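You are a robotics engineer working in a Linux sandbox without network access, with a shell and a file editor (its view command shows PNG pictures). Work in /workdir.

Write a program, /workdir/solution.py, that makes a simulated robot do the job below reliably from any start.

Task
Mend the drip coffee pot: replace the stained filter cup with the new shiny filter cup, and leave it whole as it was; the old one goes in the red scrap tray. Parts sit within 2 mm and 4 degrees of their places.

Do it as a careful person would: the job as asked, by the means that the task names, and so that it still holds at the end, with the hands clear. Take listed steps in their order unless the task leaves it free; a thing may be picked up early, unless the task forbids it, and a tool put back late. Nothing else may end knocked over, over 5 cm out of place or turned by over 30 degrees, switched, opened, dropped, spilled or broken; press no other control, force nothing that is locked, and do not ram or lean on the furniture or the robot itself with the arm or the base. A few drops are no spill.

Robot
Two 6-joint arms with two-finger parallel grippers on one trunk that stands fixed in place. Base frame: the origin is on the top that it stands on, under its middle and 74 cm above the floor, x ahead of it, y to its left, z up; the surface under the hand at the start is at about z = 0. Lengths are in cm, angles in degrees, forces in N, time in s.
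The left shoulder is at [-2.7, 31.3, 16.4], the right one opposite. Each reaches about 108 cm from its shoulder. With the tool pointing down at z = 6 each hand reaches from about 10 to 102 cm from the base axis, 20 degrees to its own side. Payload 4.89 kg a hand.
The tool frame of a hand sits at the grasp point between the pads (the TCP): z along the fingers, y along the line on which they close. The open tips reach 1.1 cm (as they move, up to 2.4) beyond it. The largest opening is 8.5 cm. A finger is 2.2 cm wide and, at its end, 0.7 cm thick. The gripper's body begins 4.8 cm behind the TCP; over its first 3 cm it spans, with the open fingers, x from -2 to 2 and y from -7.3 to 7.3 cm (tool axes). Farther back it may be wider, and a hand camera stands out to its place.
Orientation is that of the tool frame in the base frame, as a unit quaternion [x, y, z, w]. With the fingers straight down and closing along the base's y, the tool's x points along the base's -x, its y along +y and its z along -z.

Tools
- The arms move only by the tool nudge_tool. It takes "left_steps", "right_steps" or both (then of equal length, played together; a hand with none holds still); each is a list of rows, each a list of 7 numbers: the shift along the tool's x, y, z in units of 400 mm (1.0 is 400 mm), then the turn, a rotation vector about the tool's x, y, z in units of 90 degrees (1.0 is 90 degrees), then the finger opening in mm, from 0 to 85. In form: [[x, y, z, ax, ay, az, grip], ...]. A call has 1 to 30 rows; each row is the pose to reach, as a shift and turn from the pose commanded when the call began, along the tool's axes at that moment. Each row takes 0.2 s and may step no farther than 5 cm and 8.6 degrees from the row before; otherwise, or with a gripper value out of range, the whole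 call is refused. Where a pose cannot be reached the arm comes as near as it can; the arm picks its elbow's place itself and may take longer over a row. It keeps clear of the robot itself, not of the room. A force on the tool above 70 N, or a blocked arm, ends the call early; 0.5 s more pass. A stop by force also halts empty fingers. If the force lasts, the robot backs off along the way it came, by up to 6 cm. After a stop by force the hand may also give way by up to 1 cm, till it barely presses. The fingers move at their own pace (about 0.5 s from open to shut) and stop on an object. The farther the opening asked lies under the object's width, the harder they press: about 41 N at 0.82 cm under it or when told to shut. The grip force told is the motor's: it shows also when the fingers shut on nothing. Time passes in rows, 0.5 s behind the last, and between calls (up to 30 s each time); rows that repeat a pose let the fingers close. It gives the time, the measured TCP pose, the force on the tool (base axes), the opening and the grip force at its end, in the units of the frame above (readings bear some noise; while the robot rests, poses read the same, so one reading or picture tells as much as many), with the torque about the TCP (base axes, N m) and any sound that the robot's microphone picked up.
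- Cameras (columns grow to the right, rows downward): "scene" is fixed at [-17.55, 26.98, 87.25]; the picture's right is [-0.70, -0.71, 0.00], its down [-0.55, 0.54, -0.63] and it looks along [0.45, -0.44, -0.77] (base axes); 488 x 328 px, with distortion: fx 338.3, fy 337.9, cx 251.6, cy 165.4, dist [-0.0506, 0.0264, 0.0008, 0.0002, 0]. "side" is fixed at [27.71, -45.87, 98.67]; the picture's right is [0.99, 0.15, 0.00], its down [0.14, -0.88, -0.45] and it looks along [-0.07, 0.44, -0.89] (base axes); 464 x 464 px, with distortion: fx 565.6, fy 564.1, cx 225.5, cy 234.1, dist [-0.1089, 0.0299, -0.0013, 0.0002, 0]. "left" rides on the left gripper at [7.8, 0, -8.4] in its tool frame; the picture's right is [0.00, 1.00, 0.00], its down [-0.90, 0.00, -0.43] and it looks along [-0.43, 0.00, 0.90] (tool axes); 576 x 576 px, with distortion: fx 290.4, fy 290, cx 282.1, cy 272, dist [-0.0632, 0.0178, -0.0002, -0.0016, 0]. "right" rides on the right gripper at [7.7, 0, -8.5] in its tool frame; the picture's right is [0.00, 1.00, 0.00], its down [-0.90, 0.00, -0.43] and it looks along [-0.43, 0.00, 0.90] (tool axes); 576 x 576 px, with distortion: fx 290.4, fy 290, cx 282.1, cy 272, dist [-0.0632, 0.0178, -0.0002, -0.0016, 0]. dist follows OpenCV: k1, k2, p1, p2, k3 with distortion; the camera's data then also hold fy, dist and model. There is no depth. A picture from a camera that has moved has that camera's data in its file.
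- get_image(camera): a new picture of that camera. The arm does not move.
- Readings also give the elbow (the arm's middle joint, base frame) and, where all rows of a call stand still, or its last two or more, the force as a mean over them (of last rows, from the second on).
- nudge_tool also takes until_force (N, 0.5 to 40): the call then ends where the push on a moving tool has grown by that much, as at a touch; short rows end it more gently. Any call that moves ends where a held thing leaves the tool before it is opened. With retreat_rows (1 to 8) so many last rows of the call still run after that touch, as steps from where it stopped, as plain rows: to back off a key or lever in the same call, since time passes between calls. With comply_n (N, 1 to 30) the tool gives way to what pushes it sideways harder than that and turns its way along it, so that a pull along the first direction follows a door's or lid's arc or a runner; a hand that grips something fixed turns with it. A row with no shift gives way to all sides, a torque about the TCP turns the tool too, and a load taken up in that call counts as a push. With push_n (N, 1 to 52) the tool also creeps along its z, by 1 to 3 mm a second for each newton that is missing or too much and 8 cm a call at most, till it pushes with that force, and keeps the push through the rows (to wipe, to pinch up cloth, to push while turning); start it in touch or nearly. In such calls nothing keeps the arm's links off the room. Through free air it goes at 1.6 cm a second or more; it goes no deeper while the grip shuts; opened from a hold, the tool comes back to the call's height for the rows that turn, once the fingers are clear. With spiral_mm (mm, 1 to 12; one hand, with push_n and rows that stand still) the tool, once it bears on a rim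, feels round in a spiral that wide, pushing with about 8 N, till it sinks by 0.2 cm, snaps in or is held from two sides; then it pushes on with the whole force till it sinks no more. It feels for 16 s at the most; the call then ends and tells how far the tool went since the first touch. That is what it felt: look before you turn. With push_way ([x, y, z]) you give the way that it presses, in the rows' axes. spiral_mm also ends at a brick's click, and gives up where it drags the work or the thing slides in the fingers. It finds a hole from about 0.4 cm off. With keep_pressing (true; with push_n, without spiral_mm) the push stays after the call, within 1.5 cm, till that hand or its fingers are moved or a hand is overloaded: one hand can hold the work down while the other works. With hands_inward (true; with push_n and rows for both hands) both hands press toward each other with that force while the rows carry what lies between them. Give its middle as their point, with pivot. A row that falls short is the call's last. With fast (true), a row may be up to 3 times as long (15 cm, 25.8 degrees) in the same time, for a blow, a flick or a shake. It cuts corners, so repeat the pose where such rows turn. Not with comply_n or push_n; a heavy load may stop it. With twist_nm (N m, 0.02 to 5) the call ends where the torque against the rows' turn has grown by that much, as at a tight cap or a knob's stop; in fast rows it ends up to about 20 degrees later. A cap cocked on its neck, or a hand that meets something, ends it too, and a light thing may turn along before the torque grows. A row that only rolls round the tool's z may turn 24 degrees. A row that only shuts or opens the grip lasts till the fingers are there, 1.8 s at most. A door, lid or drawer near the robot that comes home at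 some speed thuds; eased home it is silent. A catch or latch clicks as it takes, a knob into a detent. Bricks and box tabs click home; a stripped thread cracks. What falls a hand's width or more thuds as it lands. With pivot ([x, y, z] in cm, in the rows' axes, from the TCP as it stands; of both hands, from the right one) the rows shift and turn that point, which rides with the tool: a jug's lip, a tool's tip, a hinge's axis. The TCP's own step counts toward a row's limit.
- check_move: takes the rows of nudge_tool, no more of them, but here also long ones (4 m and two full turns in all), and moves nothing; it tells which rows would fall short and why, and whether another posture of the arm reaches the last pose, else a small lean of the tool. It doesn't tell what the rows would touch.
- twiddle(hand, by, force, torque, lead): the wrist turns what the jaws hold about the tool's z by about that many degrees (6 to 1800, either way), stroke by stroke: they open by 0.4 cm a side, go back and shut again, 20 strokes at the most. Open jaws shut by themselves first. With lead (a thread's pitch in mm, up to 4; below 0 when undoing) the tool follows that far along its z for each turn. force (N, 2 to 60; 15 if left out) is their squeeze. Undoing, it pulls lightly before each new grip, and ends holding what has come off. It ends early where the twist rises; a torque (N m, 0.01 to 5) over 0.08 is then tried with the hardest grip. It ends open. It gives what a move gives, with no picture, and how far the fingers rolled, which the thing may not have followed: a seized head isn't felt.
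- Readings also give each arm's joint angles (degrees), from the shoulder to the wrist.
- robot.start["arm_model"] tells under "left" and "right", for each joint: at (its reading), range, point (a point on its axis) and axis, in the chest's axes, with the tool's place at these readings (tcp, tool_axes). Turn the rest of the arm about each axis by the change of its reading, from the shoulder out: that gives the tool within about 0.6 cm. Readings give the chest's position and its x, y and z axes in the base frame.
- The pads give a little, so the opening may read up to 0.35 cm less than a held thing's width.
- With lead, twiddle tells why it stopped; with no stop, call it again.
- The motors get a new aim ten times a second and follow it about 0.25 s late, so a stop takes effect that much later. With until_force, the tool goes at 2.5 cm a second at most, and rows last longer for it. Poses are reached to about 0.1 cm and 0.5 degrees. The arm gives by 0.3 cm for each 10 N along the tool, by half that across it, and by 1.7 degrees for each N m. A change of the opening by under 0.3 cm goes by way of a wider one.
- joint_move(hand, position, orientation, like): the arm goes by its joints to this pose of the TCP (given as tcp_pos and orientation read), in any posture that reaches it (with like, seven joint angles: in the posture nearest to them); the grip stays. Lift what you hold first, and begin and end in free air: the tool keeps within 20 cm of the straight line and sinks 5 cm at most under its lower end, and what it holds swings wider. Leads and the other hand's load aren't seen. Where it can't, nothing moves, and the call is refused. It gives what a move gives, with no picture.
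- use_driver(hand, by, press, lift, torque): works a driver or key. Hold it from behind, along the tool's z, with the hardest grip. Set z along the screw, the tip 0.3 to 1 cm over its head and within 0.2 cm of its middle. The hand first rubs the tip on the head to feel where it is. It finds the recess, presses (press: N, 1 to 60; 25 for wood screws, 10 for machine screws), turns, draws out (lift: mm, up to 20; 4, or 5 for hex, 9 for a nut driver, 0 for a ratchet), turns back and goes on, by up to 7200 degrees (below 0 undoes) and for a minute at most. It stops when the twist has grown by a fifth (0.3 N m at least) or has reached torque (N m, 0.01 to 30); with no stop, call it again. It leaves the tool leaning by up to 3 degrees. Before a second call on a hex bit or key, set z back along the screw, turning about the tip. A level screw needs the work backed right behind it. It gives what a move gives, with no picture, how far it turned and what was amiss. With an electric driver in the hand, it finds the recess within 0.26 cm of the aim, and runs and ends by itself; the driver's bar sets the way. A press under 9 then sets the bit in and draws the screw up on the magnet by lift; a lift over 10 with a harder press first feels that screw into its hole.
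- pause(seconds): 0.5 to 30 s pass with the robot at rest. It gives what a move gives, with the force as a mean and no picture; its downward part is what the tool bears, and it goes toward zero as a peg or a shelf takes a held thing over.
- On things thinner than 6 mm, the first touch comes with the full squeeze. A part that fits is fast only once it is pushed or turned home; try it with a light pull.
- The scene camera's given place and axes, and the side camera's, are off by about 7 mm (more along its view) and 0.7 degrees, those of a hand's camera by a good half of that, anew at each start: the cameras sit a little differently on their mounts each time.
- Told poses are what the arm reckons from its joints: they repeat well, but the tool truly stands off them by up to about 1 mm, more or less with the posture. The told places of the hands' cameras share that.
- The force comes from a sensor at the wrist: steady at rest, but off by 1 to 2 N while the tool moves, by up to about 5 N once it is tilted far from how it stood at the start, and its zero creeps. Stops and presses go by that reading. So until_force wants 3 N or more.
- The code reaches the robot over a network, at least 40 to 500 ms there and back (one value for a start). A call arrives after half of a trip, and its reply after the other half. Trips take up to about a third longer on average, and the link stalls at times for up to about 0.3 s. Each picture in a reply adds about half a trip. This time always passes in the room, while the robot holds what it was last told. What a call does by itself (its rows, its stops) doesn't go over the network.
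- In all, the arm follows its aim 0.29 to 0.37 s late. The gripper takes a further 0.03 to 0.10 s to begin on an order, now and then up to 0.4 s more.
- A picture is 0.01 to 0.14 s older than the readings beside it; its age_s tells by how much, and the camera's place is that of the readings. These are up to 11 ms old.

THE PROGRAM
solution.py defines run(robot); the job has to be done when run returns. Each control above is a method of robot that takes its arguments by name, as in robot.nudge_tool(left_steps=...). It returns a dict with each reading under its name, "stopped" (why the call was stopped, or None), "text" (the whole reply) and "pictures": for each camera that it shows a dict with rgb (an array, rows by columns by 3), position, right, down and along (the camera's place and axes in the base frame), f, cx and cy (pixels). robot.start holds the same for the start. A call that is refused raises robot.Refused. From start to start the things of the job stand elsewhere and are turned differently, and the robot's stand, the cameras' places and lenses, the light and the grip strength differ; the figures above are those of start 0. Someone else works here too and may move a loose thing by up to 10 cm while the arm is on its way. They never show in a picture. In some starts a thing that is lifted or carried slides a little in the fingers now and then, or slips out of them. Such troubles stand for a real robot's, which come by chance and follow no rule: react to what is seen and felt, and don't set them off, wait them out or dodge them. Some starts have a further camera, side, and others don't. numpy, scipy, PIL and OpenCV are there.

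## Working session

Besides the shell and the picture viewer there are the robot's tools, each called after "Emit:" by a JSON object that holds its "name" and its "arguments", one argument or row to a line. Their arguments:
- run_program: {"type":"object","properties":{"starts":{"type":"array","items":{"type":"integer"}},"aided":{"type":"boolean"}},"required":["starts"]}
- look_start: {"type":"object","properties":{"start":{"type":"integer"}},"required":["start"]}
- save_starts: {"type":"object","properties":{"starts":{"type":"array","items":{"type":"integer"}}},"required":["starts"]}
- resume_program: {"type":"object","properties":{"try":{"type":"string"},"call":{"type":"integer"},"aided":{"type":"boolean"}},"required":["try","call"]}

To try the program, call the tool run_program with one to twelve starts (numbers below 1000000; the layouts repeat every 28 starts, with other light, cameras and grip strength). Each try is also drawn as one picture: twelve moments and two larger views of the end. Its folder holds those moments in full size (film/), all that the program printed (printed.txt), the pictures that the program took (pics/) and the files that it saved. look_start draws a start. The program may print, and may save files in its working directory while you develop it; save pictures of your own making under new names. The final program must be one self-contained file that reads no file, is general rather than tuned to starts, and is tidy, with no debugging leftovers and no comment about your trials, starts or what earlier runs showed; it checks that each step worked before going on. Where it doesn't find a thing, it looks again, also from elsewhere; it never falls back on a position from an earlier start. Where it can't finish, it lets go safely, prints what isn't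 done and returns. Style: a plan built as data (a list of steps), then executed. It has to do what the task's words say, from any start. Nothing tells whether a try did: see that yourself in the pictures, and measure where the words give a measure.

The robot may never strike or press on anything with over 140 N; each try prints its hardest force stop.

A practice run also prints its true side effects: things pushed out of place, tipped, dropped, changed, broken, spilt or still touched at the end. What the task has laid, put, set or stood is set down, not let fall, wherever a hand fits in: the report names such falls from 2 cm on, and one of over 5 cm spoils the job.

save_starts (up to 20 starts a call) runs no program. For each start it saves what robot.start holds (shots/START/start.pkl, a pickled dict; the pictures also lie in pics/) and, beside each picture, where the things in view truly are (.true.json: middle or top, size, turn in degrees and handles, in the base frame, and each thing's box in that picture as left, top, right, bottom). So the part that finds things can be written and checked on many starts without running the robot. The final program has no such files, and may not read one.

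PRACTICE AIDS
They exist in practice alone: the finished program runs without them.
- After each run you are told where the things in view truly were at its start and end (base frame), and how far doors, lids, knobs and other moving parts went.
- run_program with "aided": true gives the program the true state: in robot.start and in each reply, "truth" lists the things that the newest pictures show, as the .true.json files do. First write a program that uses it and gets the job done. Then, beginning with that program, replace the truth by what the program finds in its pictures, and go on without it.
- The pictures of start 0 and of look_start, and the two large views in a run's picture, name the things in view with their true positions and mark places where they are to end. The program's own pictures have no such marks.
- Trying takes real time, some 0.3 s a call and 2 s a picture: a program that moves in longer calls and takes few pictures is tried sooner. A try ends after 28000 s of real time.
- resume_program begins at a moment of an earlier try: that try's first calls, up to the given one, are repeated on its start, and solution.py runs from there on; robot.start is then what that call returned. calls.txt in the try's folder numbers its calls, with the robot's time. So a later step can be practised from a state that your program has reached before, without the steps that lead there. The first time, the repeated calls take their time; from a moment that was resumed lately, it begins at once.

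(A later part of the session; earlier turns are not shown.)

```bash
cd /workdir; cat src/c_job.py
```

```text
# ---------------------------------------------------------------------------------------------
# The job
# ---------------------------------------------------------------------------------------------

BOARD, TRAY, POT = 'board', 'tray', 'pot'
AS_FOUND = ['pot', 'stained cup', 'disc', 'dish', 'lid']
MENDED = ['pot', 'new cup', 'disc', 'dish', 'lid']
ATTEMPTS = 10
CERTAIN, SURE, FAIR, LIKELY = 0.6, 0.55, 0.42, 0.3      # grades of match scores
CAMERA_ASIDE = 7.0          # the hand stands this far aside when its camera is over a place
TRAVEL_HEIGHT = 38.0
WIDE_GRIP_YAW = -90         # wide-open fingers close across the board, clear of the pot's handle
GRIP_LEAN, MOST_LEAN = 45, 61
RIGHTS_ITSELF = 62         # from up to this tilt a part settles back on its foot
TRUNK = [(0, 0, 11, 7), (0, 0, 100, 2)]     # as rows of (x, y, top, radius)
LANE_HALF_WIDTH, LANE_FLARE = 12.0, 0.35    # the hand keeps to a lane along the board, off the leaflet
VANTAGES = [(2, 11, 32), (2, -11, 32), (3, 0, 33), (10, 0, 32), (-2, 0, 38)]
LEAN_DOUBT = 0.1            # a part is taken to lean only if that matches better by this much
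NUDGES = [(0, 0, 0), (0, 0, 0), (0.08, 0, 0)]

Pose = namedtuple('Pose', 'score foot turn askew')


class Job:
    """What is known of the scene, and the steps that the plan is made of."""

    def __init__(self, robot):
        self.start = robot.start
        self.hands = {side: Hand(robot, side) for side in ('left', 'right')}
        self.hand = None
        self.board = self.tray = None
        self.background = []    # views from the first vantages, before anything was moved
        self.feet = {}          # where each part was last seen or put
        self.turns = {}         # of the parts that aren't upright or fully seated
        self.strays = set()     # parts that have to be looked for
        self.misses = []        # (name, askew, foot) of poses that were taken for true but weren't
        self.stack = list(AS_FOUND)
        self.off_axis = dict.fromkeys(PARTS, np.zeros(3))   # of parts in the stack, from the pot
        self.hang = np.zeros(3)     # the held part's foot in the tool frame
        self.hang_turn = UPRIGHT    # and its turn, if it is held askew

    # --- What stands where ---

    def top(self, name):
        return self.feet[name][2] + PARTS[name].height

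    def summit(self):
        """The part of the stack that stands out highest."""
        return max(self.stack, key=lambda name: PARTS[name].seat + PARTS[name].height)

    def seat(self, name):
        return self.feet['pot'] + PARTS[name].seat * UP

    def others(self, name):
        return {other: foot for other, foot in self.feet.items() if other not in (name, self.hand.load)}

    def floor_under(self, points):
        """The places on the board, the tray or the table below these points."""
        z = np.select([self.board.depth(points) > 0, self.tray.depth(points) > 0], [BOARD_TOP, TRAY_FLOOR])
        return points * (1 - UP) + z[..., None] * UP

    def note(self, name, foot):
        """Record where a part is; beyond its play, a part of the stack takes the whole stack along."""
        if name not in self.stack:
            self.feet[name] = foot
            return
        if name in self.feet and apart(foot, self.feet[name]) < 0.3:
            self.off_axis[name] = limited(foot - self.feet['pot'], PARTS[name].play)
        self.feet['pot'] = at_height(foot - self.off_axis[name], BOARD_TOP)
        for member in self.stack:
            self.feet[member] = self.seat(member) + self.off_axis[member]

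    def obstacles(self, name):
        """Everything but this part, as rows of (x, y, top, radius)."""
        rows = [[*(foot + ring.height * UP), ring.radius]
                for other, foot in self.others(name).items() for ring in PARTS[other].rings]
        pot = self.feet['pot'] + PARTS['pot'].height * UP
        rows.append([*pot, PARTS['pot'].radius])
        for side in (-1, 1):
            rows.append([*(pot + side * (SPOUT_REACH - 1.5) * self.board.axes()[0]), 1.5])
        arms = [(*hand.base[:2], 25, 10) for hand in self.hands.values()]
        return np.array(rows + arms + TRUNK)

    def clear_height(self):
        """The height of the grasp point at which the hand and its load pass over everything."""
        below = self.hang[2] + 2.3 if self.hand.load else FINGER_REACH + 1.8
        return max(self.top(name) for name in self.others(None)) + below

    def off_lane(self, points):
        """How far points lie outside the foot of the lane along the board."""
        return np.abs((points - self.board.centre) @ self.board.axes()[1]) - LANE_HALF_WIDTH

    def crowding(self, name, position, rotation, opening):
        """How much the hand in this pose lacks of a 1 cm gap to everything but this part."""
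        shape, obstacles = hand_shape(opening), self.obstacles(name)
        centres, radii = position + rotation.apply(shape[:, :3]), shape[:, 3]
        beside = apart(centres[:, None], obstacles[:, :3]) - obstacles[:, 3]
        above = centres[:, 2:] - obstacles[:, 2]
        in_lane = LANE_FLARE * centres[:, 2] - self.off_lane(centres)
        over_floor = np.where(radii > 1, centres[:, 2] - self.floor_under(position)[2], np.inf)
        gaps = np.min([np.maximum(beside, above).min(1), in_lane, over_floor], axis=0) - radii
        return np.linalg.norm(np.minimum(gaps - 1, 0))

    def free_yaw(self, name, foot):
        """The yaw that leaves the hand most room round a part standing on the floor here."""
        part = PARTS[name]
        usual = WIDE_GRIP_YAW if part is CUP and self.board.depth(foot) > 0 else 0
        return min(range(-90, 91, 15), key=lambda yaw: (
            self.crowding(name, foot + part.grip * UP, pointing_down(yaw), part.opening) + abs(yaw - usual) / 360))

    def parking_spots(self, name):
        """Free spots for a part: the roomiest of the board first, and last the table beyond its end."""
        radius, obstacles = PARTS[name].radius, self.obstacles(name)

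        def gap(spot):
            return (apart(obstacles[:, :3], spot) - obstacles[:, 3]).min() - radius

        along, across = BOARD_SIZE / 2 - radius - 0.6
        spots = [self.board.point(a * along, b * across) for a in (-1, -0.6, 0.6, 1) for b in (-1, 0, 1)]
        ends = [self.board.point(side * (along + 2 * radius + 2.5), 0) for side in (-1, 1)]
        beyond = self.floor_under(max(ends, key=lambda end: apart(end, self.tray.centre)))
        return [spot for spot in sorted(spots, key=gap, reverse=True)[:4] + [beyond] if gap(spot) > 0.5]

    def in_tray(self, name):
        middle = self.feet[name] + self.turns.get(name, UPRIGHT).apply(PARTS[name].height / 2 * UP)
        return self.hand.load != name and self.tray.depth(middle) > 3.0

    # --- Getting about and looking ---

    def travel(self, goal, yaw, **manner):
        """Go up, across and down to a pose."""
        hand = self.hand
        cruise = max(hand.position[2], goal[2], self.clear_height())
        hand.follow([(at_height(hand.position, cruise), hand.rotation),
                     (at_height(goal, cruise), pointing_down(yaw)), (goal, pointing_down(yaw))],
                    pace=2.5 if hand.load else 4.0, **manner)

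    def held_foot(self):
        return self.hand.position + self.hand.rotation.apply(self.hang)

    def look(self):
        """A picture, with what the held part hides marked."""
        view = self.hand.look()
        if self.hand.load:
            rings = PARTS[self.hand.load].rings
            view.covers = [(self.held_foot() + ring.height * UP, ring.radius) for ring in rings]
        return view

    def views_round(self, centre, vantages):
        """Pictures from one vantage after another, for as long as they are wanted."""
        for offset in vantages:
            self.travel(at_height(centre, 0) + offset, 0, exact=False)
            yield self.look()

    def look_down_on(self, foot, yaw):
        position = foot + CAMERA_ASIDE * heading(yaw)
        in_lane = min((max(self.off_lane(np.array([foot, position]))) + 5) / LANE_FLARE, TRAVEL_HEIGHT)
        self.travel(at_height(position, max(self.clear_height(), 16.0, in_lane)), yaw, exact=False)
        return self.look()

    def sight(self, name):
        """Measure an upright part's place from straight above; gives the view."""
        rings = PARTS[name].rings
        for _ in range(3):
            expected = self.feet[name]
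            view = self.look_down_on(expected, 0 if name in self.stack else self.free_yaw(name, expected))
            foot, score = search(view, rings, expected, 2.0)
            if score < SURE:
                break
            self.note(name, fit([view], rings, foot)[0])
            if apart(foot, expected) < 1.5:
                return view
        raise Setback(f"the {name} isn't as it was left", name)

    def measure_hang(self, view):
        """Update where the held part sits in the fingers, in which it may have slid."""
        rings, covers, view.covers = PARTS[self.hand.load].rings, view.covers, []
        expected, slides = self.held_foot(), np.arange(-1.6, 0.5, 0.06)
        scores = match([view], rings, expected + slides[:, None] * UP)
        if scores.max() > LIKELY:
            slid = scores.max() > scores[np.abs(slides) < 0.25].max() + 0.1
            foot, _ = fit([view], rings, expected + slid * slides[scores.argmax()] * UP, free_height=slid)
            seen = self.hand.rotation.inv().apply(foot - self.hand.position)
            self.hang += (seen - self.hang) * [1 if slid else 0.5, 1, 1]
        view.covers = covers

    # --- Parts that have strayed ---

    def poses_on_pot(self, name):
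        """(shape, options, askew) families of poses for a part that is seated or cocked on the pot."""
        rings, seat = PARTS[name].rings, self.seat(name)
        yield rings, [(UPRIGHT, grid(seat, 12 if name in self.stack else 1, 0.4).reshape(-1, 3))], False
        if name != 'pot':
            feet = np.concatenate([grid(seat + lift * UP, 1.6, 0.4) for lift in (0.3, 0.9, 1.5, 2.1)])
            turns = [tilted(tilt, bearing) for tilt, bearing in product((8, 22), range(0, 360, 30))]
            yield rings, [(turn, feet.reshape(-1, 3)) for turn in turns], True

    def poses_on_floor(self, name, views, area):
        """(shape, options, askew) families of poses for a part that stands, leans or lies in an area."""
        part, spots = PARTS[name], self.floor_under(area.reshape(-1, 3))
        if name != 'stained cup' and self.in_tray('stained cup'):
            spots = spots[self.tray.depth(spots) < -1]
        spots = busiest(views, spots + 2 * UP, 1500) - 2 * UP
        yield part.rings, [(UPRIGHT, spots)], False
        for shape, tilt, step in [(part.rings, 18, 45)] + [(part.body, tilt, 10) for tilt in part.rests]:
            turns = [tilted(tilt, bearing) for bearing in range(0, 360 if tilt < 180 else 1, step)]
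            yield shape, [(turn, spots + at_height(turn.apply(-part.height / 2 * UP), part.body.drop(turn)))
                          for turn in turns], True

    def likeliest_pose(self, name, views, area):
        """The pose that best explains what the other parts leave over in these views."""
        def erase(names):
            for view, other in product(views, names):
                view.erase(PARTS[other], self.feet[other])

        def best_of(families):
            best = Pose(0.0, self.feet[name], UPRIGHT, False)
            for shape, options, askew in families:
                for score, foot, turn in best_poses(views, shape, options, askew):
                    if shape is PARTS[name].rings:
                        score = (2 * score + match(views, PARTS[name].body, foot[None], turn)[0]) / 3
                        score -= LEAN_DOUBT * askew
                    score -= 0.1 * self.misses_near(name, askew, foot)
                    if score > best.score:
                        best = Pose(score, foot, turn, askew)
                if best.score >= CERTAIN:
                    break
            return best

        under = [member for member in self.stack if member != name]
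        erase(set(self.others(name)) - set(under) - self.strays)
        if name != 'disc' and apart(self.feet[name], self.feet['pot']) < 6:
            pose = best_of(self.poses_on_pot(name))
            bare = [match(views, PARTS[member].rings, self.feet[member][None])[0] for member in under]
            if pose.score > max([FAIR] + bare) or name == 'pot':
                return pose
        erase(under)
        return best_of(self.poses_on_floor(name, views, area))

    def misses_near(self, name, askew, foot):
        return sum(miss[:2] == (name, askew) and np.linalg.norm(foot - miss[2]) < 1.0 for miss in self.misses)

    def seek(self, name):
        """Look for a part in what has changed round the board, then from close by if there is doubt."""
        self.hand.rise(self.clear_height(), exact=False)
        if not self.hand.load:
            self.hand.set_opening(FULLY_OPEN)
        views = list(self.views_round(self.board.centre, VANTAGES[:3]))
        for view, earlier in zip(views, self.background):
            view.keep_changes(earlier)
        pose = self.likeliest_pose(name, views, grid(self.board.centre, 42, 0.6))
        if pose.score >= CERTAIN and not pose.askew:
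            return pose
        if name == 'disc' and pose.score < FAIR and apart(self.feet[name], self.feet['pot']) < 3:
            # Down in the cup it can't be seen; the fingers will feel for it.
            return Pose(FAIR, self.seat(name), UPRIGHT, False)
        place = pose.foot if pose.score > LIKELY else self.feet[name]
        close = [self.look_down_on(place + shift, 0) for shift in np.outer((-4, 4), self.board.axes()[0])]
        return self.likeliest_pose(name, views + close, grid(place, 6, 0.3))

    def find_again(self, name):
        """Find a part that isn't as it was left: moved, fallen, tipped over or cocked on the pot."""
        score, foot, turn, askew = self.seek(name)
        if score < FAIR:
            raise Setback(f"the {name} can't be found")
        self.strays.discard(name)
        self.turns.pop(name, None)
        self.stack = [member for member in self.stack if member != name]
        if name == 'pot' or foot[2] - PARTS[name].body.drop(turn) > 4:
            self.stack.append(name)
        if askew:
            self.feet[name], self.turns[name] = foot, turn
        else:
            self.note(name, foot if name in self.stack else self.floor_under(foot))

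    def first_in_reach(self, options):
        """The best of some (merit, waypoints) options that the arm can follow."""
        for _, waypoints in sorted(options, key=lambda option: -option[0])[:100]:
            if self.hand.can_follow(waypoints):
                return waypoints
        raise Setback('the arm has no way to get there')

    def way_in(self, position, rotation):
        """Waypoints down from over everything and then along the fingers to a pose."""
< truncated lines 286-392 >
...tray.centre, 34)
            if score > 0.5:
                return
        raise Setback("the board can't be found")

    def stow_idle_arm(self):
        """Swing the other arm away if it stands near the board, else stretch it out high up."""
        idle = next(hand for hand in self.hands.values() if hand is not self.hand)
        bearing = bearing_of(idle.position - idle.base)
        if apart(idle.base, self.board.centre) < 41:
            idle.rise(42, exact=False)
            turns = np.linspace(0, math.copysign(120, idle.base[1]) - bearing, 8)
            idle.follow([(idle.base + 48 * heading(bearing + turn) + 42 * UP, pointing_down(idle.yaw + turn))
                         for turn in turns], exact=False)
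        else:
            idle.rise(45, exact=False)
            idle.go(idle.base + 63 * heading(bearing) + 45 * UP, idle.yaw, exact=False)

    def locate_parts(self):
        """Find the pot by its lid and the new cup, and calibrate the hand camera on them."""
        lid_rings, lid_level = PARTS['lid'].rings, self.board.centre + PARTS['lid'].seat * UP
        views = []
        for offset in VANTAGES:
            self.hand.rise(offset[2])
            self.hand.go(at_height(self.board.centre, 0) + offset, 0, exact=False)
            views.append(self.hand.look())
            if len(views) >= 3:
                lid, lid_score = search(views[-1], lid_rings, lid_level, 14)
                cup, cup_score = search(views[-1], CUP.rings, self.board.centre, 24, lambda feet: apart(feet, lid) > 6)
                if min(lid_score, cup_score) >= SURE:
                    break
        else:
            raise Setback("the pot and the new cup can't both be found")
        self.note('lid', lid)
        self.note('new cup', self.floor_under(cup))

        for yaw, aside in ((90, 0), (0, 0), (-90, 0), (0, CAMERA_ASIDE)):
            self.travel(at_height(lid, 22) + aside * heading(yaw), yaw, exact=False)
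            views.append(self.hand.look())
        self.calibrate(views)
        self.background = views[:3]
        for view, (name, foot) in product(self.background, self.feet.items()):
            view.erase(PARTS[name], foot)

    def calibrate(self, views):
        names = ('lid', 'new cup')
        for half in (2.5, 0.5):
            sightings = []
            for name in names:
                rings = PARTS[name].rings
                found = [(view, *search(view, rings, self.feet[name], half)) for view in views]
                seen = [(view, fit([view], rings, foot)[0]) for view, foot, score in found if score > 0.45]
                if len(seen) < (4 if name == 'lid' else 1):
                    raise Setback(f'the {name} shows in too few pictures to calibrate the camera')
                sightings.append((rings, seen))
            mount, feet = solve_mount(sightings)
            for view in views:
                view.remount(mount)
            for name, foot in zip(names, feet):
                self.note(name, at_height(foot, self.feet[name][2]))
        for (rings, seen), foot in zip(sightings, feet):
            if any(apart(fit([view], rings, foot)[0], foot) > 0.25 for view, _ in seen):
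                raise Setback('the pictures disagree, so the camera is not calibrated')
        self.hand.mount = mount

    def locate_tray(self):
        """Measure the tray from close by; gives the view."""
        toward_board = limited(self.board.centre - self.tray.centre, 9)
        for view in self.views_round(self.tray.centre + toward_board, VANTAGES[2:] + VANTAGES[:2]):
            tray, share = find_tray(view, self.tray.centre, 25)
            if share > 0.85:
                self.tray = tray
                return view
        raise Setback("the tray can't be found")

    # --- Steps: moving parts ---

    def transfer(self, name, goal):
        """Take a part, put it at its goal and see that it is there."""
        while self.strays:
            self.find_again(min(self.strays))
        if goal == POT:
            self.complete_below(name)
        if goal == TRAY and self.in_tray(name):
            return
        if self.hand.load != name:
            (self.pick_askew if name in self.turns else self.pick)(name)
        if name in self.turns:
            self.stand_up(name)
            raise Setback(f'the {name} was askew and has been set down afresh')
        {BOARD: self.put_on_board, TRAY: self.put_in_tray, POT: self.put_on_pot}[goal](name)

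    def complete_below(self, name):
        """Seat the part that belongs under this one anew if it has come out of its place."""
        below = MENDED[MENDED.index(name) - 1]
        if below not in self.stack or below in self.turns:
            if self.hand.load not in (None, below):
                self.put_on_board(self.hand.load)
            self.transfer(below, POT)

    def pick(self, name):
        hand, part = self.hand, PARTS[name]
        guide = self.summit() if name in self.stack else name
        rings = PARTS[guide].rings
        above = self.sight(guide)
        yaw = 0 if name in self.stack else self.free_yaw(name, self.feet[name])
        self.travel(at_height(self.feet[guide], self.top(guide) + 4.2), yaw, opening=part.opening)
        close = self.look()
        foot, score = search(close, rings, self.feet[guide], 0.8)
        if score < LIKELY or apart(foot, self.feet[guide]) > 0.3:
            raise Setback(f'the {guide} is no longer where it was seen', guide)
        self.note(guide, fit([above, close], rings, self.feet[guide])[0])

        foot, on_pot = self.feet[name], name in self.stack
        grasp = foot + part.grip * UP
        if hand.go(grasp, yaw, pace=0.5, feel=True):
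            raise Setback(f'the fingers met something on the way to the {name}', name)
        if on_pot and name == 'lid':
            # Closing on the way up keeps the lid from wedging the dish.
            hand.go(grasp + 1.2 * UP, yaw, pace=0.1, opening=0)
            depth = part.grip + 0.05
        else:
            hand.set_opening(0)
            depth = hand.position[2] - foot[2]
        if abs(hand.opening - part.width) > 0.35:
            raise Setback(f"the fingers didn't close on the {name}", name)
        hand.load = name
        self.hang = np.array([hand.rotation.inv().apply(at_height(foot - hand.position, 0))[0], 0, depth])
        if on_pot:
            self.stack.remove(name)

        free = self.top(self.summit()) if on_pot else foot[2]
        hand.go(at_height(grasp, free + depth + 1.0), yaw, pace=0.5)
        if on_pot and name == 'lid':
            self.leave_dish_behind(grasp)
        hand.go(at_height(grasp, self.clear_height()), yaw, pace=1.5)

    def leave_dish_behind(self, grasp):
        """See that the dish has stayed on the stained cup; shake it off the lid if it hasn't."""
        directions = np.array([heading(angle) for angle in range(155, 206, 2)])
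        cup = self.feet['stained cup']
        rim, wall = cup + 2.85 * directions + 6.9 * UP, cup + 3.0 * directions + 5.0 * UP
        for _ in range(3):
            self.hand.go(grasp + 6 * UP, 0, pace=1.0)
            view = self.look()
            red, _, blue = sample(view.rgb, view.project(np.array([rim, wall]))).mean(1).T
            brownness = (red - blue) / (red + blue + 1)
            if brownness[0] < 0.7 * brownness[1]:
                return
            self.hand.go(grasp + 0.9 * UP, 0, pace=0.5, feel=True)
            self.hand.shake()

    def carry_over(self, spot, yaw):
        """Bring the held part's foot over a spot; gives a view of both."""
        offset = pointing_down(yaw).apply(self.hang)
        self.travel(at_height(spot - offset, self.clear_height()), yaw)
        view = self.look()
        self.measure_hang(view)
        return view

    def lower(self, spot, yaw, careful_from):
        """Lower the held part to a touch; gives its foot's height over the spot, or -1 without one."""
        goal = spot - pointing_down(yaw).apply(self.hang)
        self.hand.go(at_height(goal, self.hand.position[2]), yaw)
        for height, pace in ((careful_from, 0.5), (-0.8, 0.15)):
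            if self.hand.position[2] > goal[2] + height and self.hand.go(goal + height * UP, yaw, pace=pace, feel=True):
                return self.hand.position[2] - goal[2]
        return -1.0

    def let_go(self):
        """Open the fingers and draw them straight up, clear of the part."""
        name, self.hand.load = self.hand.load, None
        self.feet[name] = self.held_foot()
        self.hand.set_opening(PARTS[name].opening)
        self.hand.rise(self.top(self.summit() if name in self.stack else name) + 4.2, pace=1.0)

    def set_down(self, name, spot, yaw):
        if abs(self.lower(spot, yaw, careful_from=1.0)) > 0.6:
            raise Setback(f"the {name} didn't come to rest where it should")
        self.let_go()
        self.feet[name] = spot

    def put_on_board(self, name):
        """Park the held part on the bare spot of the board that lies farthest from everything."""
        radius = PARTS[name].radius
        for spot in self.parking_spots(name):
            yaw = self.free_yaw(name, spot)
            view = self.carry_over(spot, yaw)
            points = grid(spot, radius, 0.15)
            shown = (apart(points, spot) < radius) & view.unhidden(points)
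            edginess = np.linalg.norm(sample(view.edges, view.project(points)), axis=-1)
            if ((edginess > 0.8) & shown).sum() <= 0.05 * shown.sum():
                return self.set_down(name, spot, yaw)
        raise Setback(f'there is no bare spot for the {name}')

    def put_in_tray(self, name):
        for _ in range(2):
            spot = self.tray.centre + limited(self.board.centre - self.tray.centre, 0.5)
            view = self.carry_over(spot, 0)
            points = grid(spot, 4.0, 0.25)
            shown = (apart(points, spot) < 4.0) & view.unhidden(points)
            if (is_red(sample(view.rgb, view.project(points))) & shown).sum() >= 0.9 * shown.sum():
                break
            self.locate_tray()
        self.set_down(name, spot, 0)
        view = self.locate_tray()
        foot, score = search(view, CUP.rings, self.tray.centre, 3.0)
        if score < LIKELY or self.tray.depth(foot) < 3.0:
            raise Setback(f"the {name} isn't standing in the tray", name)

    def put_on_pot(self, name):
        for nudge in NUDGES:
            if self.insert(name, np.array(nudge)):
                self.stack.append(name)
                self.let_go()
                self.note(name, self.feet[name])
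                return self.inspect(name)
        self.put_on_board(name)
        raise Setback(f"the {name} wouldn't go in and needs a fresh grip")

    def insert(self, name, nudge):
        """Lower the held part into the stack; True once it rests at the height of its seat."""
        mouth = self.summit()
        self.sight(mouth)
        seat = self.seat(name) + self.off_axis[mouth] / 2 + nudge
        view = self.carry_over(seat, 0)
        foot, score = search(view, PARTS[mouth].rings, self.feet[mouth], 1.0)
        if score > SURE and apart(foot, self.feet[mouth]) > 0.5:
            return False
        if -0.6 < self.lower(seat, 0, careful_from=self.top(mouth) - seat[2] + 0.5) < 0.3:
            return True
        self.hand.rise(self.clear_height(), pace=0.5)
        return False

    def inspect(self, name):
        """See that a part on the pot sits level and fully home."""
        rings, seat = PARTS[name].rings, self.seat(name)
        close, above = self.look(), self.look_down_on(seat, 0)
        foot, score = search(above, rings, seat, 1.0)
        if score < LIKELY:
            raise Setback(f"the {name} doesn't show in its place", name)
        if name == self.summit():
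            raised, turn = fit([close, above], rings, foot, free_height=True, free_tilt=True)
            if raised[2] - seat[2] > 0.35 or tilt_of(turn) > 4:
                raise Setback(f"the {name} doesn't sit level in its place", name)
            self.note(name, fit([above], rings, foot)[0])

    # --- Steps: finishing ---

    def take_note(self, setback):
        """Mark the part that a setback has put in doubt."""
        name = setback.stray
        if isinstance(setback, Slip):
            self.feet[name] = self.held_foot()
        elif name:
            self.misses.append((name, name in self.turns, self.feet[name]))
        if name:
            self.strays.add(name)

    def recover(self):
        """After a setback: open empty fingers and draw the hand straight up."""
        if self.hand is None or not self.feet:
            return
        if not self.hand.load and self.hand.asked_opening == 0:
            self.hand.set_opening(min(self.hand.opening + 1.0, FULLY_OPEN))
        self.hand.rise(self.clear_height(), pace=1.0, exact=False)

    def withdraw(self):
        """Set down whatever is still held and take the hand well clear."""
        if self.hand is None:
            return
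        if self.hand.load:
            (self.stand_up if self.hand.load in self.turns else self.put_on_board)(self.hand.load)
        self.hand.rise(TRAVEL_HEIGHT, opening=FULLY_OPEN, exact=False)


Step = namedtuple('Step', 'description action arguments', defaults=[()])

PLAN = [
    Step('find the tray and choose a hand', Job.choose_hand),
    Step('find the board', Job.locate_board),
    Step('move the other arm out of the way', Job.stow_idle_arm),
    Step('find the pot and the new cup', Job.locate_parts),
    Step('take off the lid', Job.transfer, ('lid', BOARD)),
    Step('take off the spreader dish', Job.transfer, ('dish', BOARD)),
    Step('take out the press disc', Job.transfer, ('disc', BOARD)),
    Step('measure the tray', Job.locate_tray),
    Step('put the stained cup in the tray', Job.transfer, ('stained cup', TRAY)),
    Step('fit the new cup', Job.transfer, ('new cup', POT)),
    Step('put the press disc back', Job.transfer, ('disc', POT)),
    Step('put the spreader dish back', Job.transfer, ('dish', POT)),
    Step('put the lid back', Job.transfer, ('lid', POT)),
    Step('take the hand clear', Job.withdraw),
]


def attempt(robot, job, step):
    """Try a step until it works, a few times at most; tells whether it did."""
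    for number in range(ATTEMPTS):
        try:
            if number:
                job.recover()
            step.action(job, *step.arguments)
            return True
        except (Setback, robot.Refused) as trouble:
            print(f'{step.description}: {trouble}')
            if isinstance(trouble, Setback):
                job.take_note(trouble)
    return False


def run(robot):
    job = Job(robot)
    for index, step in enumerate(PLAN):
        if not attempt(robot, job, step):
            attempt(robot, job, Step('draw back', Job.recover))
            attempt(robot, job, PLAN[-1])
            print('Not done: ' + '; '.join(left.description for left in PLAN[index:-1]))
            return
    print('Done: the pot is whole with the new cup, and the stained cup is in the tray.')
```

```bash
cd /workdir; sed -n 280,396p src/c_job.py; cat src/z_hook.py src/x_drop.py src/x_tip.py; ls runs | tail -8; ls dev
```

```text
            if self.hand.can_follow(waypoints):
                return waypoints
        raise Setback('the arm has no way to get there')

    def way_in(self, position, rotation):
        """Waypoints down from over everything and then along the fingers to a pose."""
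        before = position - 5 * rotation.apply(UP)
        cruise = max(self.top(name) for name in self.others(None)) + 9
        return [(at_height(before, cruise), rotation), (before, rotation), (position, rotation)]

    def grips_askew(self, name, opening):
        """(merit, waypoints) grips: along the part's axis if it leans, across its waist if it lies."""
        part, foot, turn = PARTS[name], self.feet[name], self.turns[name]
        axis, tilt = turn.apply(UP), tilt_of(turn)
        bearing = bearing_of(axis)
        if tilt <= GRIP_LEAN:
            aim, beyond = foot + part.grip * axis, 0.0
            leans, yaws = (tilt, tilt / 2), range(-90, 91, 30)
        else:
            aim, beyond = foot + part.waist * axis, 0.8
            leans = range(max(GRIP_LEAN - 15 * self.misses_near(name, True, foot), 0), -1, -15)
            yaws = bearing, bearing - math.copysign(180, bearing)
        for lean, yaw in product(leans, yaws):
            rotation = tilted(lean, bearing) * pointing_down(yaw)
            position = aim - beyond * rotation.apply(UP)
            position[2] = max(position[2], self.floor_under(aim)[2] + FINGER_REACH)
            merit = lean / GRIP_LEAN - self.crowding(name, position, rotation, opening) / 2 - abs(yaw) / 360
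            yield merit, self.way_in(position, rotation)

    def pick_askew(self, name):
        hand, part = self.hand, PARTS[name]
        opening = min(part.opening + 0.5, FULLY_OPEN) if tilt_of(self.turns[name]) <= GRIP_LEAN else FULLY_OPEN
        over, before, grasp = self.first_in_reach(self.grips_askew(name, opening))
        hand.rise(over[0][2])
        hand.follow([over], opening=opening)
        if hand.follow([before], pace=0.5, feel=True):
            raise Setback(f'the hand met something on the way to the {name}', name)
        hand.follow([grasp], pace=0.5, feel=True)
        hand.set_opening(0)
        if hand.opening < part.width / 2:
            raise Setback(f"the fingers didn't close on the {name}", name)
        hand.load = name
        self.hang = hand.rotation.inv().apply(self.feet[name] - hand.position)
        self.hang_turn = hand.rotation.inv() * self.turns[name]
        self.stack = [member for member in self.stack if member != name]
        hand.rise(hand.position[2] + 2.5, pace=0.5)
        hand.rise(over[0][2], pace=1.0, exact=False)

    def places_upright(self, name):
        """(merit, waypoints) ways to set down a part that is held askew.

        It is swung as near upright as the hand can lean, or else only laid where a better grip has room.
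        """
        hand, turn = self.hand, self.hand.rotation * self.hang_turn
        tilt, bearing = tilt_of(turn), bearing_of(turn.apply(UP))
        spots = [self.tray.centre] if name == 'stained cup' else self.parking_spots(name)
        widest = tilt - 25 if tilt > GRIP_LEAN else tilt
        swings = [swing for swing in np.arange(widest, 0, -6) if tilt - swing < RIGHTS_ITSELF or swing > 80]
        better_grip = tilted(GRIP_LEAN, bearing) * pointing_down(hand.yaw)
        for swing, yaw in product(swings + [0], range(-135, 136, 15)):
            spin = Rotation.from_euler('z', yaw - hand.yaw, degrees=True)
            rotation = spin * tilted(-swing, bearing) * hand.rotation
            if tilt_of(rotation * pointing_down(0)) > MOST_LEAN or abs(yaw - hand.yaw) > 170:
                continue
            for spot in spots:
                foot = spot + PARTS[name].body.drop(rotation * self.hang_turn) * UP
                position = foot - rotation.apply(self.hang)
                crowding = max(self.crowding(name, position, pose, FULLY_OPEN)
                               for pose in ([rotation] if swing else [rotation, spin * better_grip]))
                merit = swing / 40 - crowding - abs(yaw) / 360
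                yield merit, [(at_height(position, hand.position[2]), rotation), (position, rotation)]

    def stand_up(self, name):
        """Swing a part that is held askew toward upright, and let it settle on the board."""
        hand = self.hand
        over, (position, rotation) = self.first_in_reach(self.places_upright(name))
        hand.follow([over], pace=2.0, exact=False)
        for height, pace in ((1.5, 0.5), (-1.5, 0.15)):
            if hand.follow([(position + height * UP, rotation)], pace=pace, feel=True, exact=False):
                break
        hand.load = None
        self.feet[name] = self.held_foot()
        self.strays.add(name)
        hand.set_opening(min(hand.opening + 1.8, FULLY_OPEN))
        hand.follow(self.way_in(hand.position, rotation)[1::-1], pace=1.0, exact=False)

    # --- Steps: getting to know the scene ---

    def choose_hand(self):
        """Find the tray, and take the hand on its side for the work."""
        def views():
            yield [View(picture) for picture in self.start['pictures'].values()]
            for x, y in ((32, 22), (42, 28), (25, 12)):
                for side, sign in (('left', 1), ('right', -1)):
                    hand = self.hands[side]
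                    hand.rise(TRAVEL_HEIGHT + 4, exact=False)
                    hand.go(np.array([x, sign * y, TRAVEL_HEIGHT + 4]), 0, exact=False)
                    yield [hand.look()]

        for batch in views():
            tray, share = max((find_tray(view, (30, 0), 48) for view in batch), key=lambda found: found[1])
            if share > 0.85:
                self.tray = tray
                self.hand = self.hands['left' if tray.centre[1] > 0 else 'right']
                return
        raise Setback("the tray can't be found")

    def locate_board(self):
        inward = -np.sign(self.tray.centre[1])
        for x, y in ((7, 15), (7, 27), (16, 15), (7, 0)):
            self.hand.rise(TRAVEL_HEIGHT, exact=False)
            self.hand.go(at_height(self.tray.centre + [x, inward * y, 0], TRAVEL_HEIGHT), 0, exact=False)
            self.board, score = find_board(self.hand.look(), self.tray.centre, 34)
            if score > 0.5:
                return
        raise Setback("the board can't be found")



# ---- development hook ----
import pickle, sys
_run = run
_N={'lid':'drip pot lid','dish':'water spreader dish','disc':'coffee press disc','stained cup':'stained filter cup','new cup':'shiny filter cup','pot':'drip pot'}
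def run(robot):
    LOG=[]; TRUE={}; out=open('trace.txt','w'); J=[]
    np.set_printoptions(precision=2,suppress=True,linewidth=200)
    def say(*a): print(*a,file=out,flush=True)
    def who():
        f=sys._getframe(2); n=[]
        while f:
            if isinstance(f.f_locals.get('self'),Job): n.append(f.f_code.co_name); J[:]=[f.f_locals['self']]
            f=f.f_back
        return '/'.join(n[::-1])
    def note(r):
        for t in r.get('truth') or []: TRUE[t['name']]=t
    ol,op=Hand.look,Hand.play; calls=[0]
    gi,nt=robot.get_image,robot.nudge_tool
    class R:
        start=robot.start; Refused=robot.Refused
        def get_image(s,**k): r=gi(**k); note(r); calls[0]+=1; s.last=r; return r
        def nudge_tool(s,**k): r=nt(**k); note(r); calls[0]+=1; return r
        def __getattr__(s,n): return getattr(robot,n)
    rb=R()
    def look(s):
        v=ol(s); w=who(); j=J[0]
        LOG.append(dict(tag=w,cam={k:x for k,x in v.picture.items() if k!='rgb'},truth=rb.last.get('truth'),p=s.position,q=s.rotation.as_quat(),opening=s.opening,held=s.load,mount=s.mount,feet=dict(j.feet),stack=list(j.stack),hang=j.hang,board=j.board and tuple(j.board),tray=j.tray and tuple(j.tray),call=calls[0]))
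        pickle.dump(LOG,open('log.pkl','wb')); say(calls[0],'PIC',len(LOG)-1,w); return v
    def play(s,poses,**k):
        w=who()
        try: return op(s,poses,**k)
        finally:
            r=s.readings; h=''
            if s.load and _N[s.load] in TRUE:
                t=TRUE[_N[s.load]]; h='HELD err %s tilt %s'%(J[0].held_foot()-np.r_[t['centre'][:2],t['foot_top_z'][0]],t['tilt'])
            say(calls[0],w.split('/',1)[-1],'t%.0f'%r['time'],poses[-1][0],'err',s.position-poses[-1][0],'yaw %.0f'%s.yaw,'op',s.opening,'F',r[s.side+'_contact_force'],str(r['stopped'] or '')[:30],h,[l for l in r['text'].split('\n') if 'heard' in l] or '')
    Hand.look,Hand.play=look,play
    def wrap(name,fmt):
        f=globals()[name]
        def g(*a,**k):
            r=f(*a,**k); say('    ',name,fmt(a,r)); return r
        globals()[name]=g
    nm=lambda rings:next((k for k,p in PARTS.items() if p.rings is rings),'?')
    wrap('search',lambda a,r:'%s half %s d %s score %.2f'%(nm(a[1]),a[3],r[0]-a[2],r[1]))
    wrap('fit',lambda a,r:'%s n%d %s d %s tilt %.1f'%(nm(a[1]),len(a[0]),r[0],r[0]-a[2],tilt_of(r[1])))
    wrap('solve_mount',lambda a,r:r[0]); wrap('find_tray',lambda a,r:(r[0] and r[0].centre,round(r[1],2))); wrap('find_board',lambda a,r:(r[0].centre,r[0].yaw,round(r[1],2)))
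    wrap('best_poses',lambda a,r:' | '.join('%.2f %s t%.0f'%(s_,f,tilt_of(t)) for s_,f,t in sorted(r,key=lambda x:-x[0])[:3]))
    fa=Job.find_again
    def find_again(s,n):
        try: fa(s,n)
        finally:
            t=TRUE.get(_N[n]); u=s.turns.get(n,UPRIGHT)
            say('  FOUND',n,'middle',s.feet[n]+u.apply(UP*PARTS[n].height/2),'tilt %.0f'%tilt_of(u),'bearing %.0f'%bearing_of(u.apply(UP)),s.stack,'TRUE',t and (t['centre'],t['tilt']))
    Job.find_again=find_again
    cf=Hand.can_follow
    def can_follow(s,w): r=cf(s,w); calls[0]+=1; say('    reach',r,w[-1][0],'lean %.0f'%tilt_of(w[-1][1]*pointing_down(0)),'yaw %.0f'%bearing_of(w[-1][1].apply([-1,0,0]))); return r
    Hand.can_follow=can_follow
    lo=Job.lower
    def lower(s,*a,**k): r=lo(s,*a,**k); say('  LOWER',s.hand.load,'%.2f'%r,'hang',s.hang); return r
    Job.lower=lower
    pr=print
    def p2(*a): pr(*a,'@%d'%calls[0]); say('!!!',*a)
    globals()['print']=lambda *a,**k: pr(*a,**k) if k else p2(*a)
    _run(rb)

# ---- development only: let go of parts on purpose to exercise the recovery ----
_follow=Hand.follow; _rng=[]; _done=set()
def _drop_follow(s,waypoints,pace=4.0,opening=None,feel=False,exact=True):
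    import sys
    if not _rng: _rng.append(np.random.default_rng(int(abs(s.robot.start['pictures']['scene']['f'])*1000)))
    r=_rng[0]; f=sys._getframe(1); names=[]; goal=None
    while f:
        names.append(f.f_code.co_name)
        if f.f_code.co_name=='transfer' and goal is None: goal=f.f_locals['goal']
        f=f.f_back
    key=(s.load,goal)
    if s.load and key not in _done and names[0]=='travel' and 'find_again' not in names:
        _done.add(key)
        if r.random()<DROP_CHANCE:
            p=s.position+r.choice([0,r.random(),r.random(),1])*at_height(waypoints[-1][0]-s.position,0); t=r.choice(DROP_TILTS); R0=s.rotation
            R=tilted(t,r.uniform(0,360))*R0
            _follow(s,[(p+UP*t/20,R)],pace=2.5,exact=False)
            lost,s.load=s.load,None; s.set_opening(min(s.opening+2,8.5)); s.set_opening(0)
            _follow(s,[(s.position,R0)],exact=False)
            print('DROP',lost,p,'tilt',t)
            raise Slip(f'the {lost} slipped out of the fingers',lost)
    return _follow(s,waypoints,pace,opening,feel,exact)
Hand.follow=_drop_follow
DROP_CHANCE=0.45; DROP_TILTS=[0]

def leaning(yaw,lean): return Rotation.from_rotvec(np.cross(UP,heading(yaw))*lean,degrees=True)*pointing_down(yaw)
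def tip_over(job,name,first,last,spot,h=None):
    hand=job.hand; part=PARTS[name]; sg=np.sign(job.tray.centre[1]); yaw=90*sg
    job.sight(name); foot=job.feet[name]; h=h or part.height-0.5
    R=leaning(0,first); z=R.apply([0,0,1]); g=foot+h*UP-z*(1.0 if part is CUP else 1.5)
    job.travel(g+9*UP,0,opening=8.5 if part is CUP else 3.5)
    hand.follow([(g+9*UP,R),(g-4*z,R)]); hand.follow([(g,R)],pace=0.5,feel=True); hand.set_opening(0)
    hand.follow([(g+15*UP,R)],pace=1.5); hand.follow([(g+15*UP,leaning(0,0)),(spot+22*UP,leaning(yaw,0)),(spot+22*UP,leaning(yaw,last))],pace=2,exact=False)
    print(name,'joints',hand.readings[hand.side+'_joint angles'],hand.opening)
    hand.follow([(spot+2*UP,leaning(yaw,last))],pace=0.5,feel=True,exact=False); print('down',hand.position)
    hand.set_opening(8.5); p=hand.position-5*hand.rotation.apply([0,0,1])
    hand.follow([(p,hand.rotation),(at_height(p,25),hand.rotation),(at_height(p,25),leaning(yaw,0)),(at_height(p,25),leaning(0,0))],exact=False)
    job.feet[name]=spot
    for v in zip(range(3),job.views_round(job.board.centre)): pass
    job.travel(spot+[7,0,16],0); job.look(); job.travel(spot+[0,0,14],0); job.look(); job.travel(spot+[4,-6*sg,14],0); job.look()
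def tips(job):
    b=job.board; sg=np.sign(job.tray.centre[1]); c=b.centre
    tip_over(job,'lid',-35,70,job.feet['lid']-[0,sg*1,0])
    tip_over(job,'dish',-40,70,job.feet['dish']-[0,sg*1,0])
def tips2(job):
    b=job.board; sg=np.sign(job.tray.centre[1]); c=b.centre
    tip_over(job,'new cup',-25,60,c+[-4,sg*12,0],4.5)
    tip_over(job,'disc',-25,60,c+[4.5,sg*12,0])
def choose(job):
    if job.hand.side=='left':
        for s in PLAN0[4:6]: s.action(job,*s.arguments)
        tips(job)
    else:
        job.pick('lid'); sp=at_height(job.board.centre+[16,0,0],0); job.carry_over(sp,0); job.set_down('lid',sp,0)
        job.pick('dish'); job.carry_over(job.tray.centre,0); job.set_down('dish',job.tray.centre,0)
        job.pick('disc'); sp=job.board.centre+[4.8,12.5,0]; job.carry_over(sp,0); job.set_down('disc',sp,0)
        tips2(job)
PLAN0=PLAN; ATTEMPTS=1
PLAN=PLAN[:4]+[Step('tip',choose),PLAN[-1]]
020_start59
020_start64
021_start54
021_start55
021_start56
021_start57
021_start59
021_start64
abase.py
aided.py
aided2.py
base.py
c_job_before.py
cal.py
e1.py
e2.py
e3.py
e4.py
e5.py
e6.py
e7.py
e8.py
fk.py
geo.py
logs.py
sol.py
t1.py
t2.py
t3.py
t4.py
t5.py
t6.py
t7.py
t8.py
t9.py
tile.py
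v0.py
v1.py
```

```bash
cd /workdir; cat runs/021_start59/printed.txt | cut -c1-160; grep -n "FOUND\|!!!\|best_poses\|stand_up" runs/021_start59/trace.txt | cut -c1-230 | head -70; cat dev/t9.py
```

```text
DROP lid [38.73 -5.59 21.88] tilt 0 @34
take off the lid: the lid slipped out of the fingers @34
take off the lid: the lid can't be found @47
take off the lid: the lid can't be found @58
take off the lid: the lid was askew and has been set down afresh @84
take off the lid: the fingers didn't close on the lid @106
DROP dish [39.34 -3.59 18.35] tilt 0 @143
take off the spreader dish: the dish slipped out of the fingers @143
DROP dish [45.51 -7.35 18.39] tilt 0 @254
put the spreader dish back: the dish slipped out of the fingers @254
DROP lid [ 35.27 -16.03  21.84] tilt 0 @295
put the lid back: the lid slipped out of the fingers @295
Done: the pot is whole with the new cup, and the stained cup is in the tray. @325
118:!!! DROP lid [38.73 -5.59 21.88] tilt 0
119:!!! take off the lid: the lid slipped out of the fingers
130:     best_poses 0.45 [39.81 -3.64 12.2 ] t0
137:     best_poses 0.48 [39.31 -3.3  12.02] t21 | 0.45 [38.84 -3.42 12.97] t6 | 0.45 [39.78 -3.76 12.76] t11
141:     best_poses 0.38 [ 29.21 -14.91   0.  ] t0 | 0.30 [ 28.63 -14.92  -0.  ] t0 | 0.28 [ 28.62 -15.58   0.  ] t0
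148:     best_poses 0.47 [ 29.15 -15.98   1.11] t19 | 0.45 [ 29.11 -14.58   1.24] t15 | 0.43 [ 29.03 -16.48   0.88] t19
155:     best_poses 0.41 [ 28.43 -16.49   3.79] t129 | 0.35 [ 29.78 -14.48   3.77] t130 | 0.33 [ 30.26 -15.77   3.45] t127
161:     best_poses 0.25 [39.78 -3.06 12.2 ] t0
168:     best_poses 0.29 [39.97 -3.14 12.54] t8 | 0.26 [39.66 -3.9  13.59] t8 | 0.23 [39.76 -4.18 12.52] t20
171:     best_poses 0.30 [ 28.82 -16.05   0.  ] t0 | 0.30 [ 29.01 -14.9   -0.  ] t0
174:     best_poses 0.40 [ 29.08 -16.09   0.9 ] t18 | 0.33 [ 28.76 -14.88   0.83] t17
181:     best_poses 0.38 [ 28.63 -16.43   3.55] t127 | 0.34 [ 28.47 -16.19   3.68] t131 | 0.33 [ 29.69 -16.09   3.54] t129
182:  FOUND lid middle [38.72 -5.55 18.73] tilt 0 bearing 0 ['pot', 'stained cup', 'disc', 'dish'] TRUE ([30.0, -15.9, 2.6], 118)
183:!!! take off the lid: the lid can't be found
193:     best_poses 0.46 [39.81 -3.62 12.2 ] t0 | 0.43 [39.37 -4.   12.2 ] t0
199:     best_poses 0.50 [39.02 -3.73 12.44] t21 | 0.45 [39.78 -3.55 12.84] t7 | 0.43 [39.83 -3.62 12.14] t9
203:     best_poses 0.38 [ 29.13 -14.69  -0.  ] t0 | 0.33 [ 28.64 -14.95   0.  ] t0 | 0.31 [ 28.8  -16.35  -0.  ] t0
210:     best_poses 0.47 [ 29.22 -16.08   1.33] t16 | 0.44 [ 29.12 -14.51   0.95] t21 | 0.37 [ 28.93 -16.27   0.85] t18
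217:     best_poses 0.41 [ 28.47 -16.48   3.72] t131 | 0.37 [ 29.76 -14.5    3.48] t131 | 0.36 [ 29.81 -15.95   3.46] t134
223:     best_poses 0.26 [39.84 -3.1  12.2 ] t0
230:     best_poses 0.28 [39.83 -3.43 12.68] t11 | 0.26 [39.74 -3.44 13.61] t24 | 0.24 [39.73 -4.2  12.53] t20
233:     best_poses 0.30 [ 28.99 -14.69  -0.  ] t0 | 0.28 [ 28.88 -15.95   0.  ] t0
236:     best_poses 0.38 [ 29.18 -16.02   1.15] t17 | 0.35 [ 28.84 -14.87   0.63] t18
243:     best_poses 0.42 [ 28.74 -16.38   3.48] t130 | 0.33 [ 29.17 -16.17   3.71] t129 | 0.29 [ 30.   -15.59   3.62] t132
244:  FOUND lid middle [38.72 -5.55 18.73] tilt 0 bearing 0 ['pot', 'stained cup', 'disc', 'dish'] TRUE ([30.0, -15.9, 2.6], 118)
245:!!! take off the lid: the lid can't be found
254:     best_poses 0.45 [39.82 -3.68 12.2 ] t0
259:     best_poses 0.47 [38.64 -3.54 13.62] t7 | 0.45 [39.39 -4.12 12.43] t22 | 0.42 [38.34 -3.49 12.25] t19
263:     best_poses 0.34 [ 29.23 -14.84   0.  ] t0 | 0.34 [ 28.69 -14.92  -0.  ] t0 | 0.31 [ 28.76 -16.1   -0.  ] t0
270:     best_poses 0.46 [ 29.13 -14.58   0.88] t18 | 0.45 [ 29.2  -16.23   1.07] t15 | 0.29 [ 28.87 -15.     1.11] t16
277:     best_poses 0.44 [ 28.57 -16.43   3.58] t133 | 0.37 [ 29.68 -14.51   3.83] t130 | 0.34 [ 29.84 -16.14   3.35] t133
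283:     best_poses 0.25 [39.85 -3.21 12.2 ] t0
290:     best_poses 0.28 [39.8  -3.37 12.63] t3 | 0.24 [39.72 -4.29 12.46] t21 | 0.23 [39.69 -3.96 13.59] t7
292:     best_poses 0.30 [ 28.9  -16.05  -0.  ] t0
296:     best_poses 0.41 [ 29.03 -16.19   0.7 ] t20 | 0.38 [ 29.09 -16.39   1.3 ] t19 | 0.29 [ 28.85 -15.82   1.17] t20
302:     best_poses 0.42 [ 28.58 -16.47   3.62] t126 | 0.33 [ 29.66 -16.13   3.64] t129 | 0.26 [ 29.57 -14.6    3.59] t130
303:  FOUND lid middle [ 30.3  -15.89   2.28] tilt 126 bearing 18 ['pot', 'stained cup', 'disc', 'dish'] TRUE ([30.0, -15.9, 2.6], 118)
312:79 stand_up t190 [39.3  18.17 23.24] err [-0.09  0.03  0.03] yaw -75 op 6.95 F [0.9, -0.5, 0.3]  HELD err [-0.44  1.37  3.79] tilt 47 
313:81 stand_up t199 [39.3  18.17  5.4 ] err [0.05 0.01 0.03] yaw -75 op 6.95 F [0.6, -1.0, 1.2]  HELD err [-0.5   1.34  3.75] tilt 46 
314:82 stand_up t202 [39.3  18.17  2.4 ] err [ 0.06 -0.02  1.57] yaw -75 op 6.95 F [0.5, -0.6, 0.7] stopped in row 13 (right hand) HELD err [-0.39  1.31  3.69] tilt 45 
315:83 stand_up t204 [39.36 18.15  3.97] err [0.   0.   0.02] yaw -75 op 8.53 F [1.2, -0.7, 1.7]   
316:84 stand_up t209 [38.49 21.35 23.2 ] err [0.02 0.03 0.01] yaw -75 op 8.53 F [0.7, -0.6, 0.8]   
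317:!!! take off the lid: the lid was askew and has been set down afresh
328:     best_poses 0.55 [ 34.98 -27.18   0.4 ] t0 | 0.47 [ 33.1  -29.04   0.4 ] t0 | 0.46 [ 33.8 -31.7   0.4] t0
335:     best_poses 0.82 [ 35.03 -27.21   2.35] t21 | 0.81 [ 35.04 -27.44   2.27] t21 | 0.79 [ 34.66 -18.71   3.31] t19
342:     best_poses 0.56 [ 33.66 -27.08   2.99] t143 | 0.54 [ 33.65 -27.68   2.57] t143 | 0.54 [ 73.76 -21.24   3.79] t116
348:     best_poses 0.38 [ 34.24 -24.4    0.  ] t0
353:     best_poses 0.78 [ 34.69 -18.49   3.4 ] t19 | 0.76 [ 34.2  -23.12   1.78] t14 | 0.67 [ 34.92 -24.95   1.1 ] t11
360:     best_poses 0.46 [ 33.7  -23.83   3.01] t127 | 0.44 [ 33.72 -21.84   3.63] t116 | 0.39 [ 33.85 -26.22   2.89] t131
361:  FOUND lid middle [ 34.95 -19.2    5.52] tilt 19 bearing -70 ['pot', 'stained cup', 'disc', 'dish'] TRUE ([38.5, 19.6, 2.3], 0)
373:!!! take off the lid: the fingers didn't close on the lid
386:     best_poses 0.61 [38.6  19.56 -0.  ] t0 | 0.48 [38.67 20.35  0.  ] t0 | 0.48 [38.67 20.35  0.  ] t0
387:  FOUND lid middle [38.6  19.56  2.25] tilt 0 bearing 0 ['pot', 'stained cup', 'disc', 'dish'] TRUE ([38.5, 19.6, 2.3], 0)
425:!!! DROP dish [39.34 -3.59 18.35] tilt 0
426:!!! take off the spreader dish: the dish slipped out of the fingers
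437:     best_poses 0.84 [39.4 -3.6 11.6] t0
438:  FOUND dish middle [39.4 -3.6 12.9] tilt 0 bearing 0 ['pot', 'stained cup', 'disc', 'dish'] TRUE ([39.3, -3.5, 12.9], 0)
587:!!! DROP dish [45.51 -7.35 18.39] tilt 0
588:!!! put the spreader dish back: the dish slipped out of the fingers
601:     best_poses 0.77 [46.98 -8.25  0.8 ] t0 | 0.67 [47.24 -8.36  0.01] t0 | 0.65 [47.24 -8.23  0.01] t0
602:  FOUND dish middle [46.98 -8.25  2.1 ] tilt 0 bearing 0 ['pot', 'new cup', 'disc'] TRUE ([46.9, -8.2, 2.1], 0)
651:!!! DROP lid [ 35.27 -16.03  21.84] tilt 0
652:!!! put the lid back: the lid slipped out of the fingers
664:     best_poses 0.69 [ 35.31 -16.17   0.8 ] t0 | 0.69 [ 35.31 -16.17   0.8 ] t0
665:  FOUND lid middle [ 35.31 -16.17   3.05] tilt 0 bearing 0 ['pot', 'new cup', 'disc', 'dish'] TRUE ([35.2, -16.1, 3.1], 0)
699:!!! Done: the pot is whole with the new cup, and the stained cup is in the tray.
from t8 import *
for run in sys.argv[1:]:
    for k,name,j,V,T in cases(run):
        if T is None or T['centre'][2]<0: continue
        t0=time.time(); p=j.likeliest_pose(name,V,grid(j.board.centre,42,0.6))
        print(run,k,name,'%.2f'%p.score,'err',p.foot+p.turn.apply(UP*PARTS[name].height/2)-T['centre'],'tilt %.0f'%tilt_of(p.turn),'true',T['tilt'],p.askew,'%.0fs'%(time.time()-t0),flush=True)
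```

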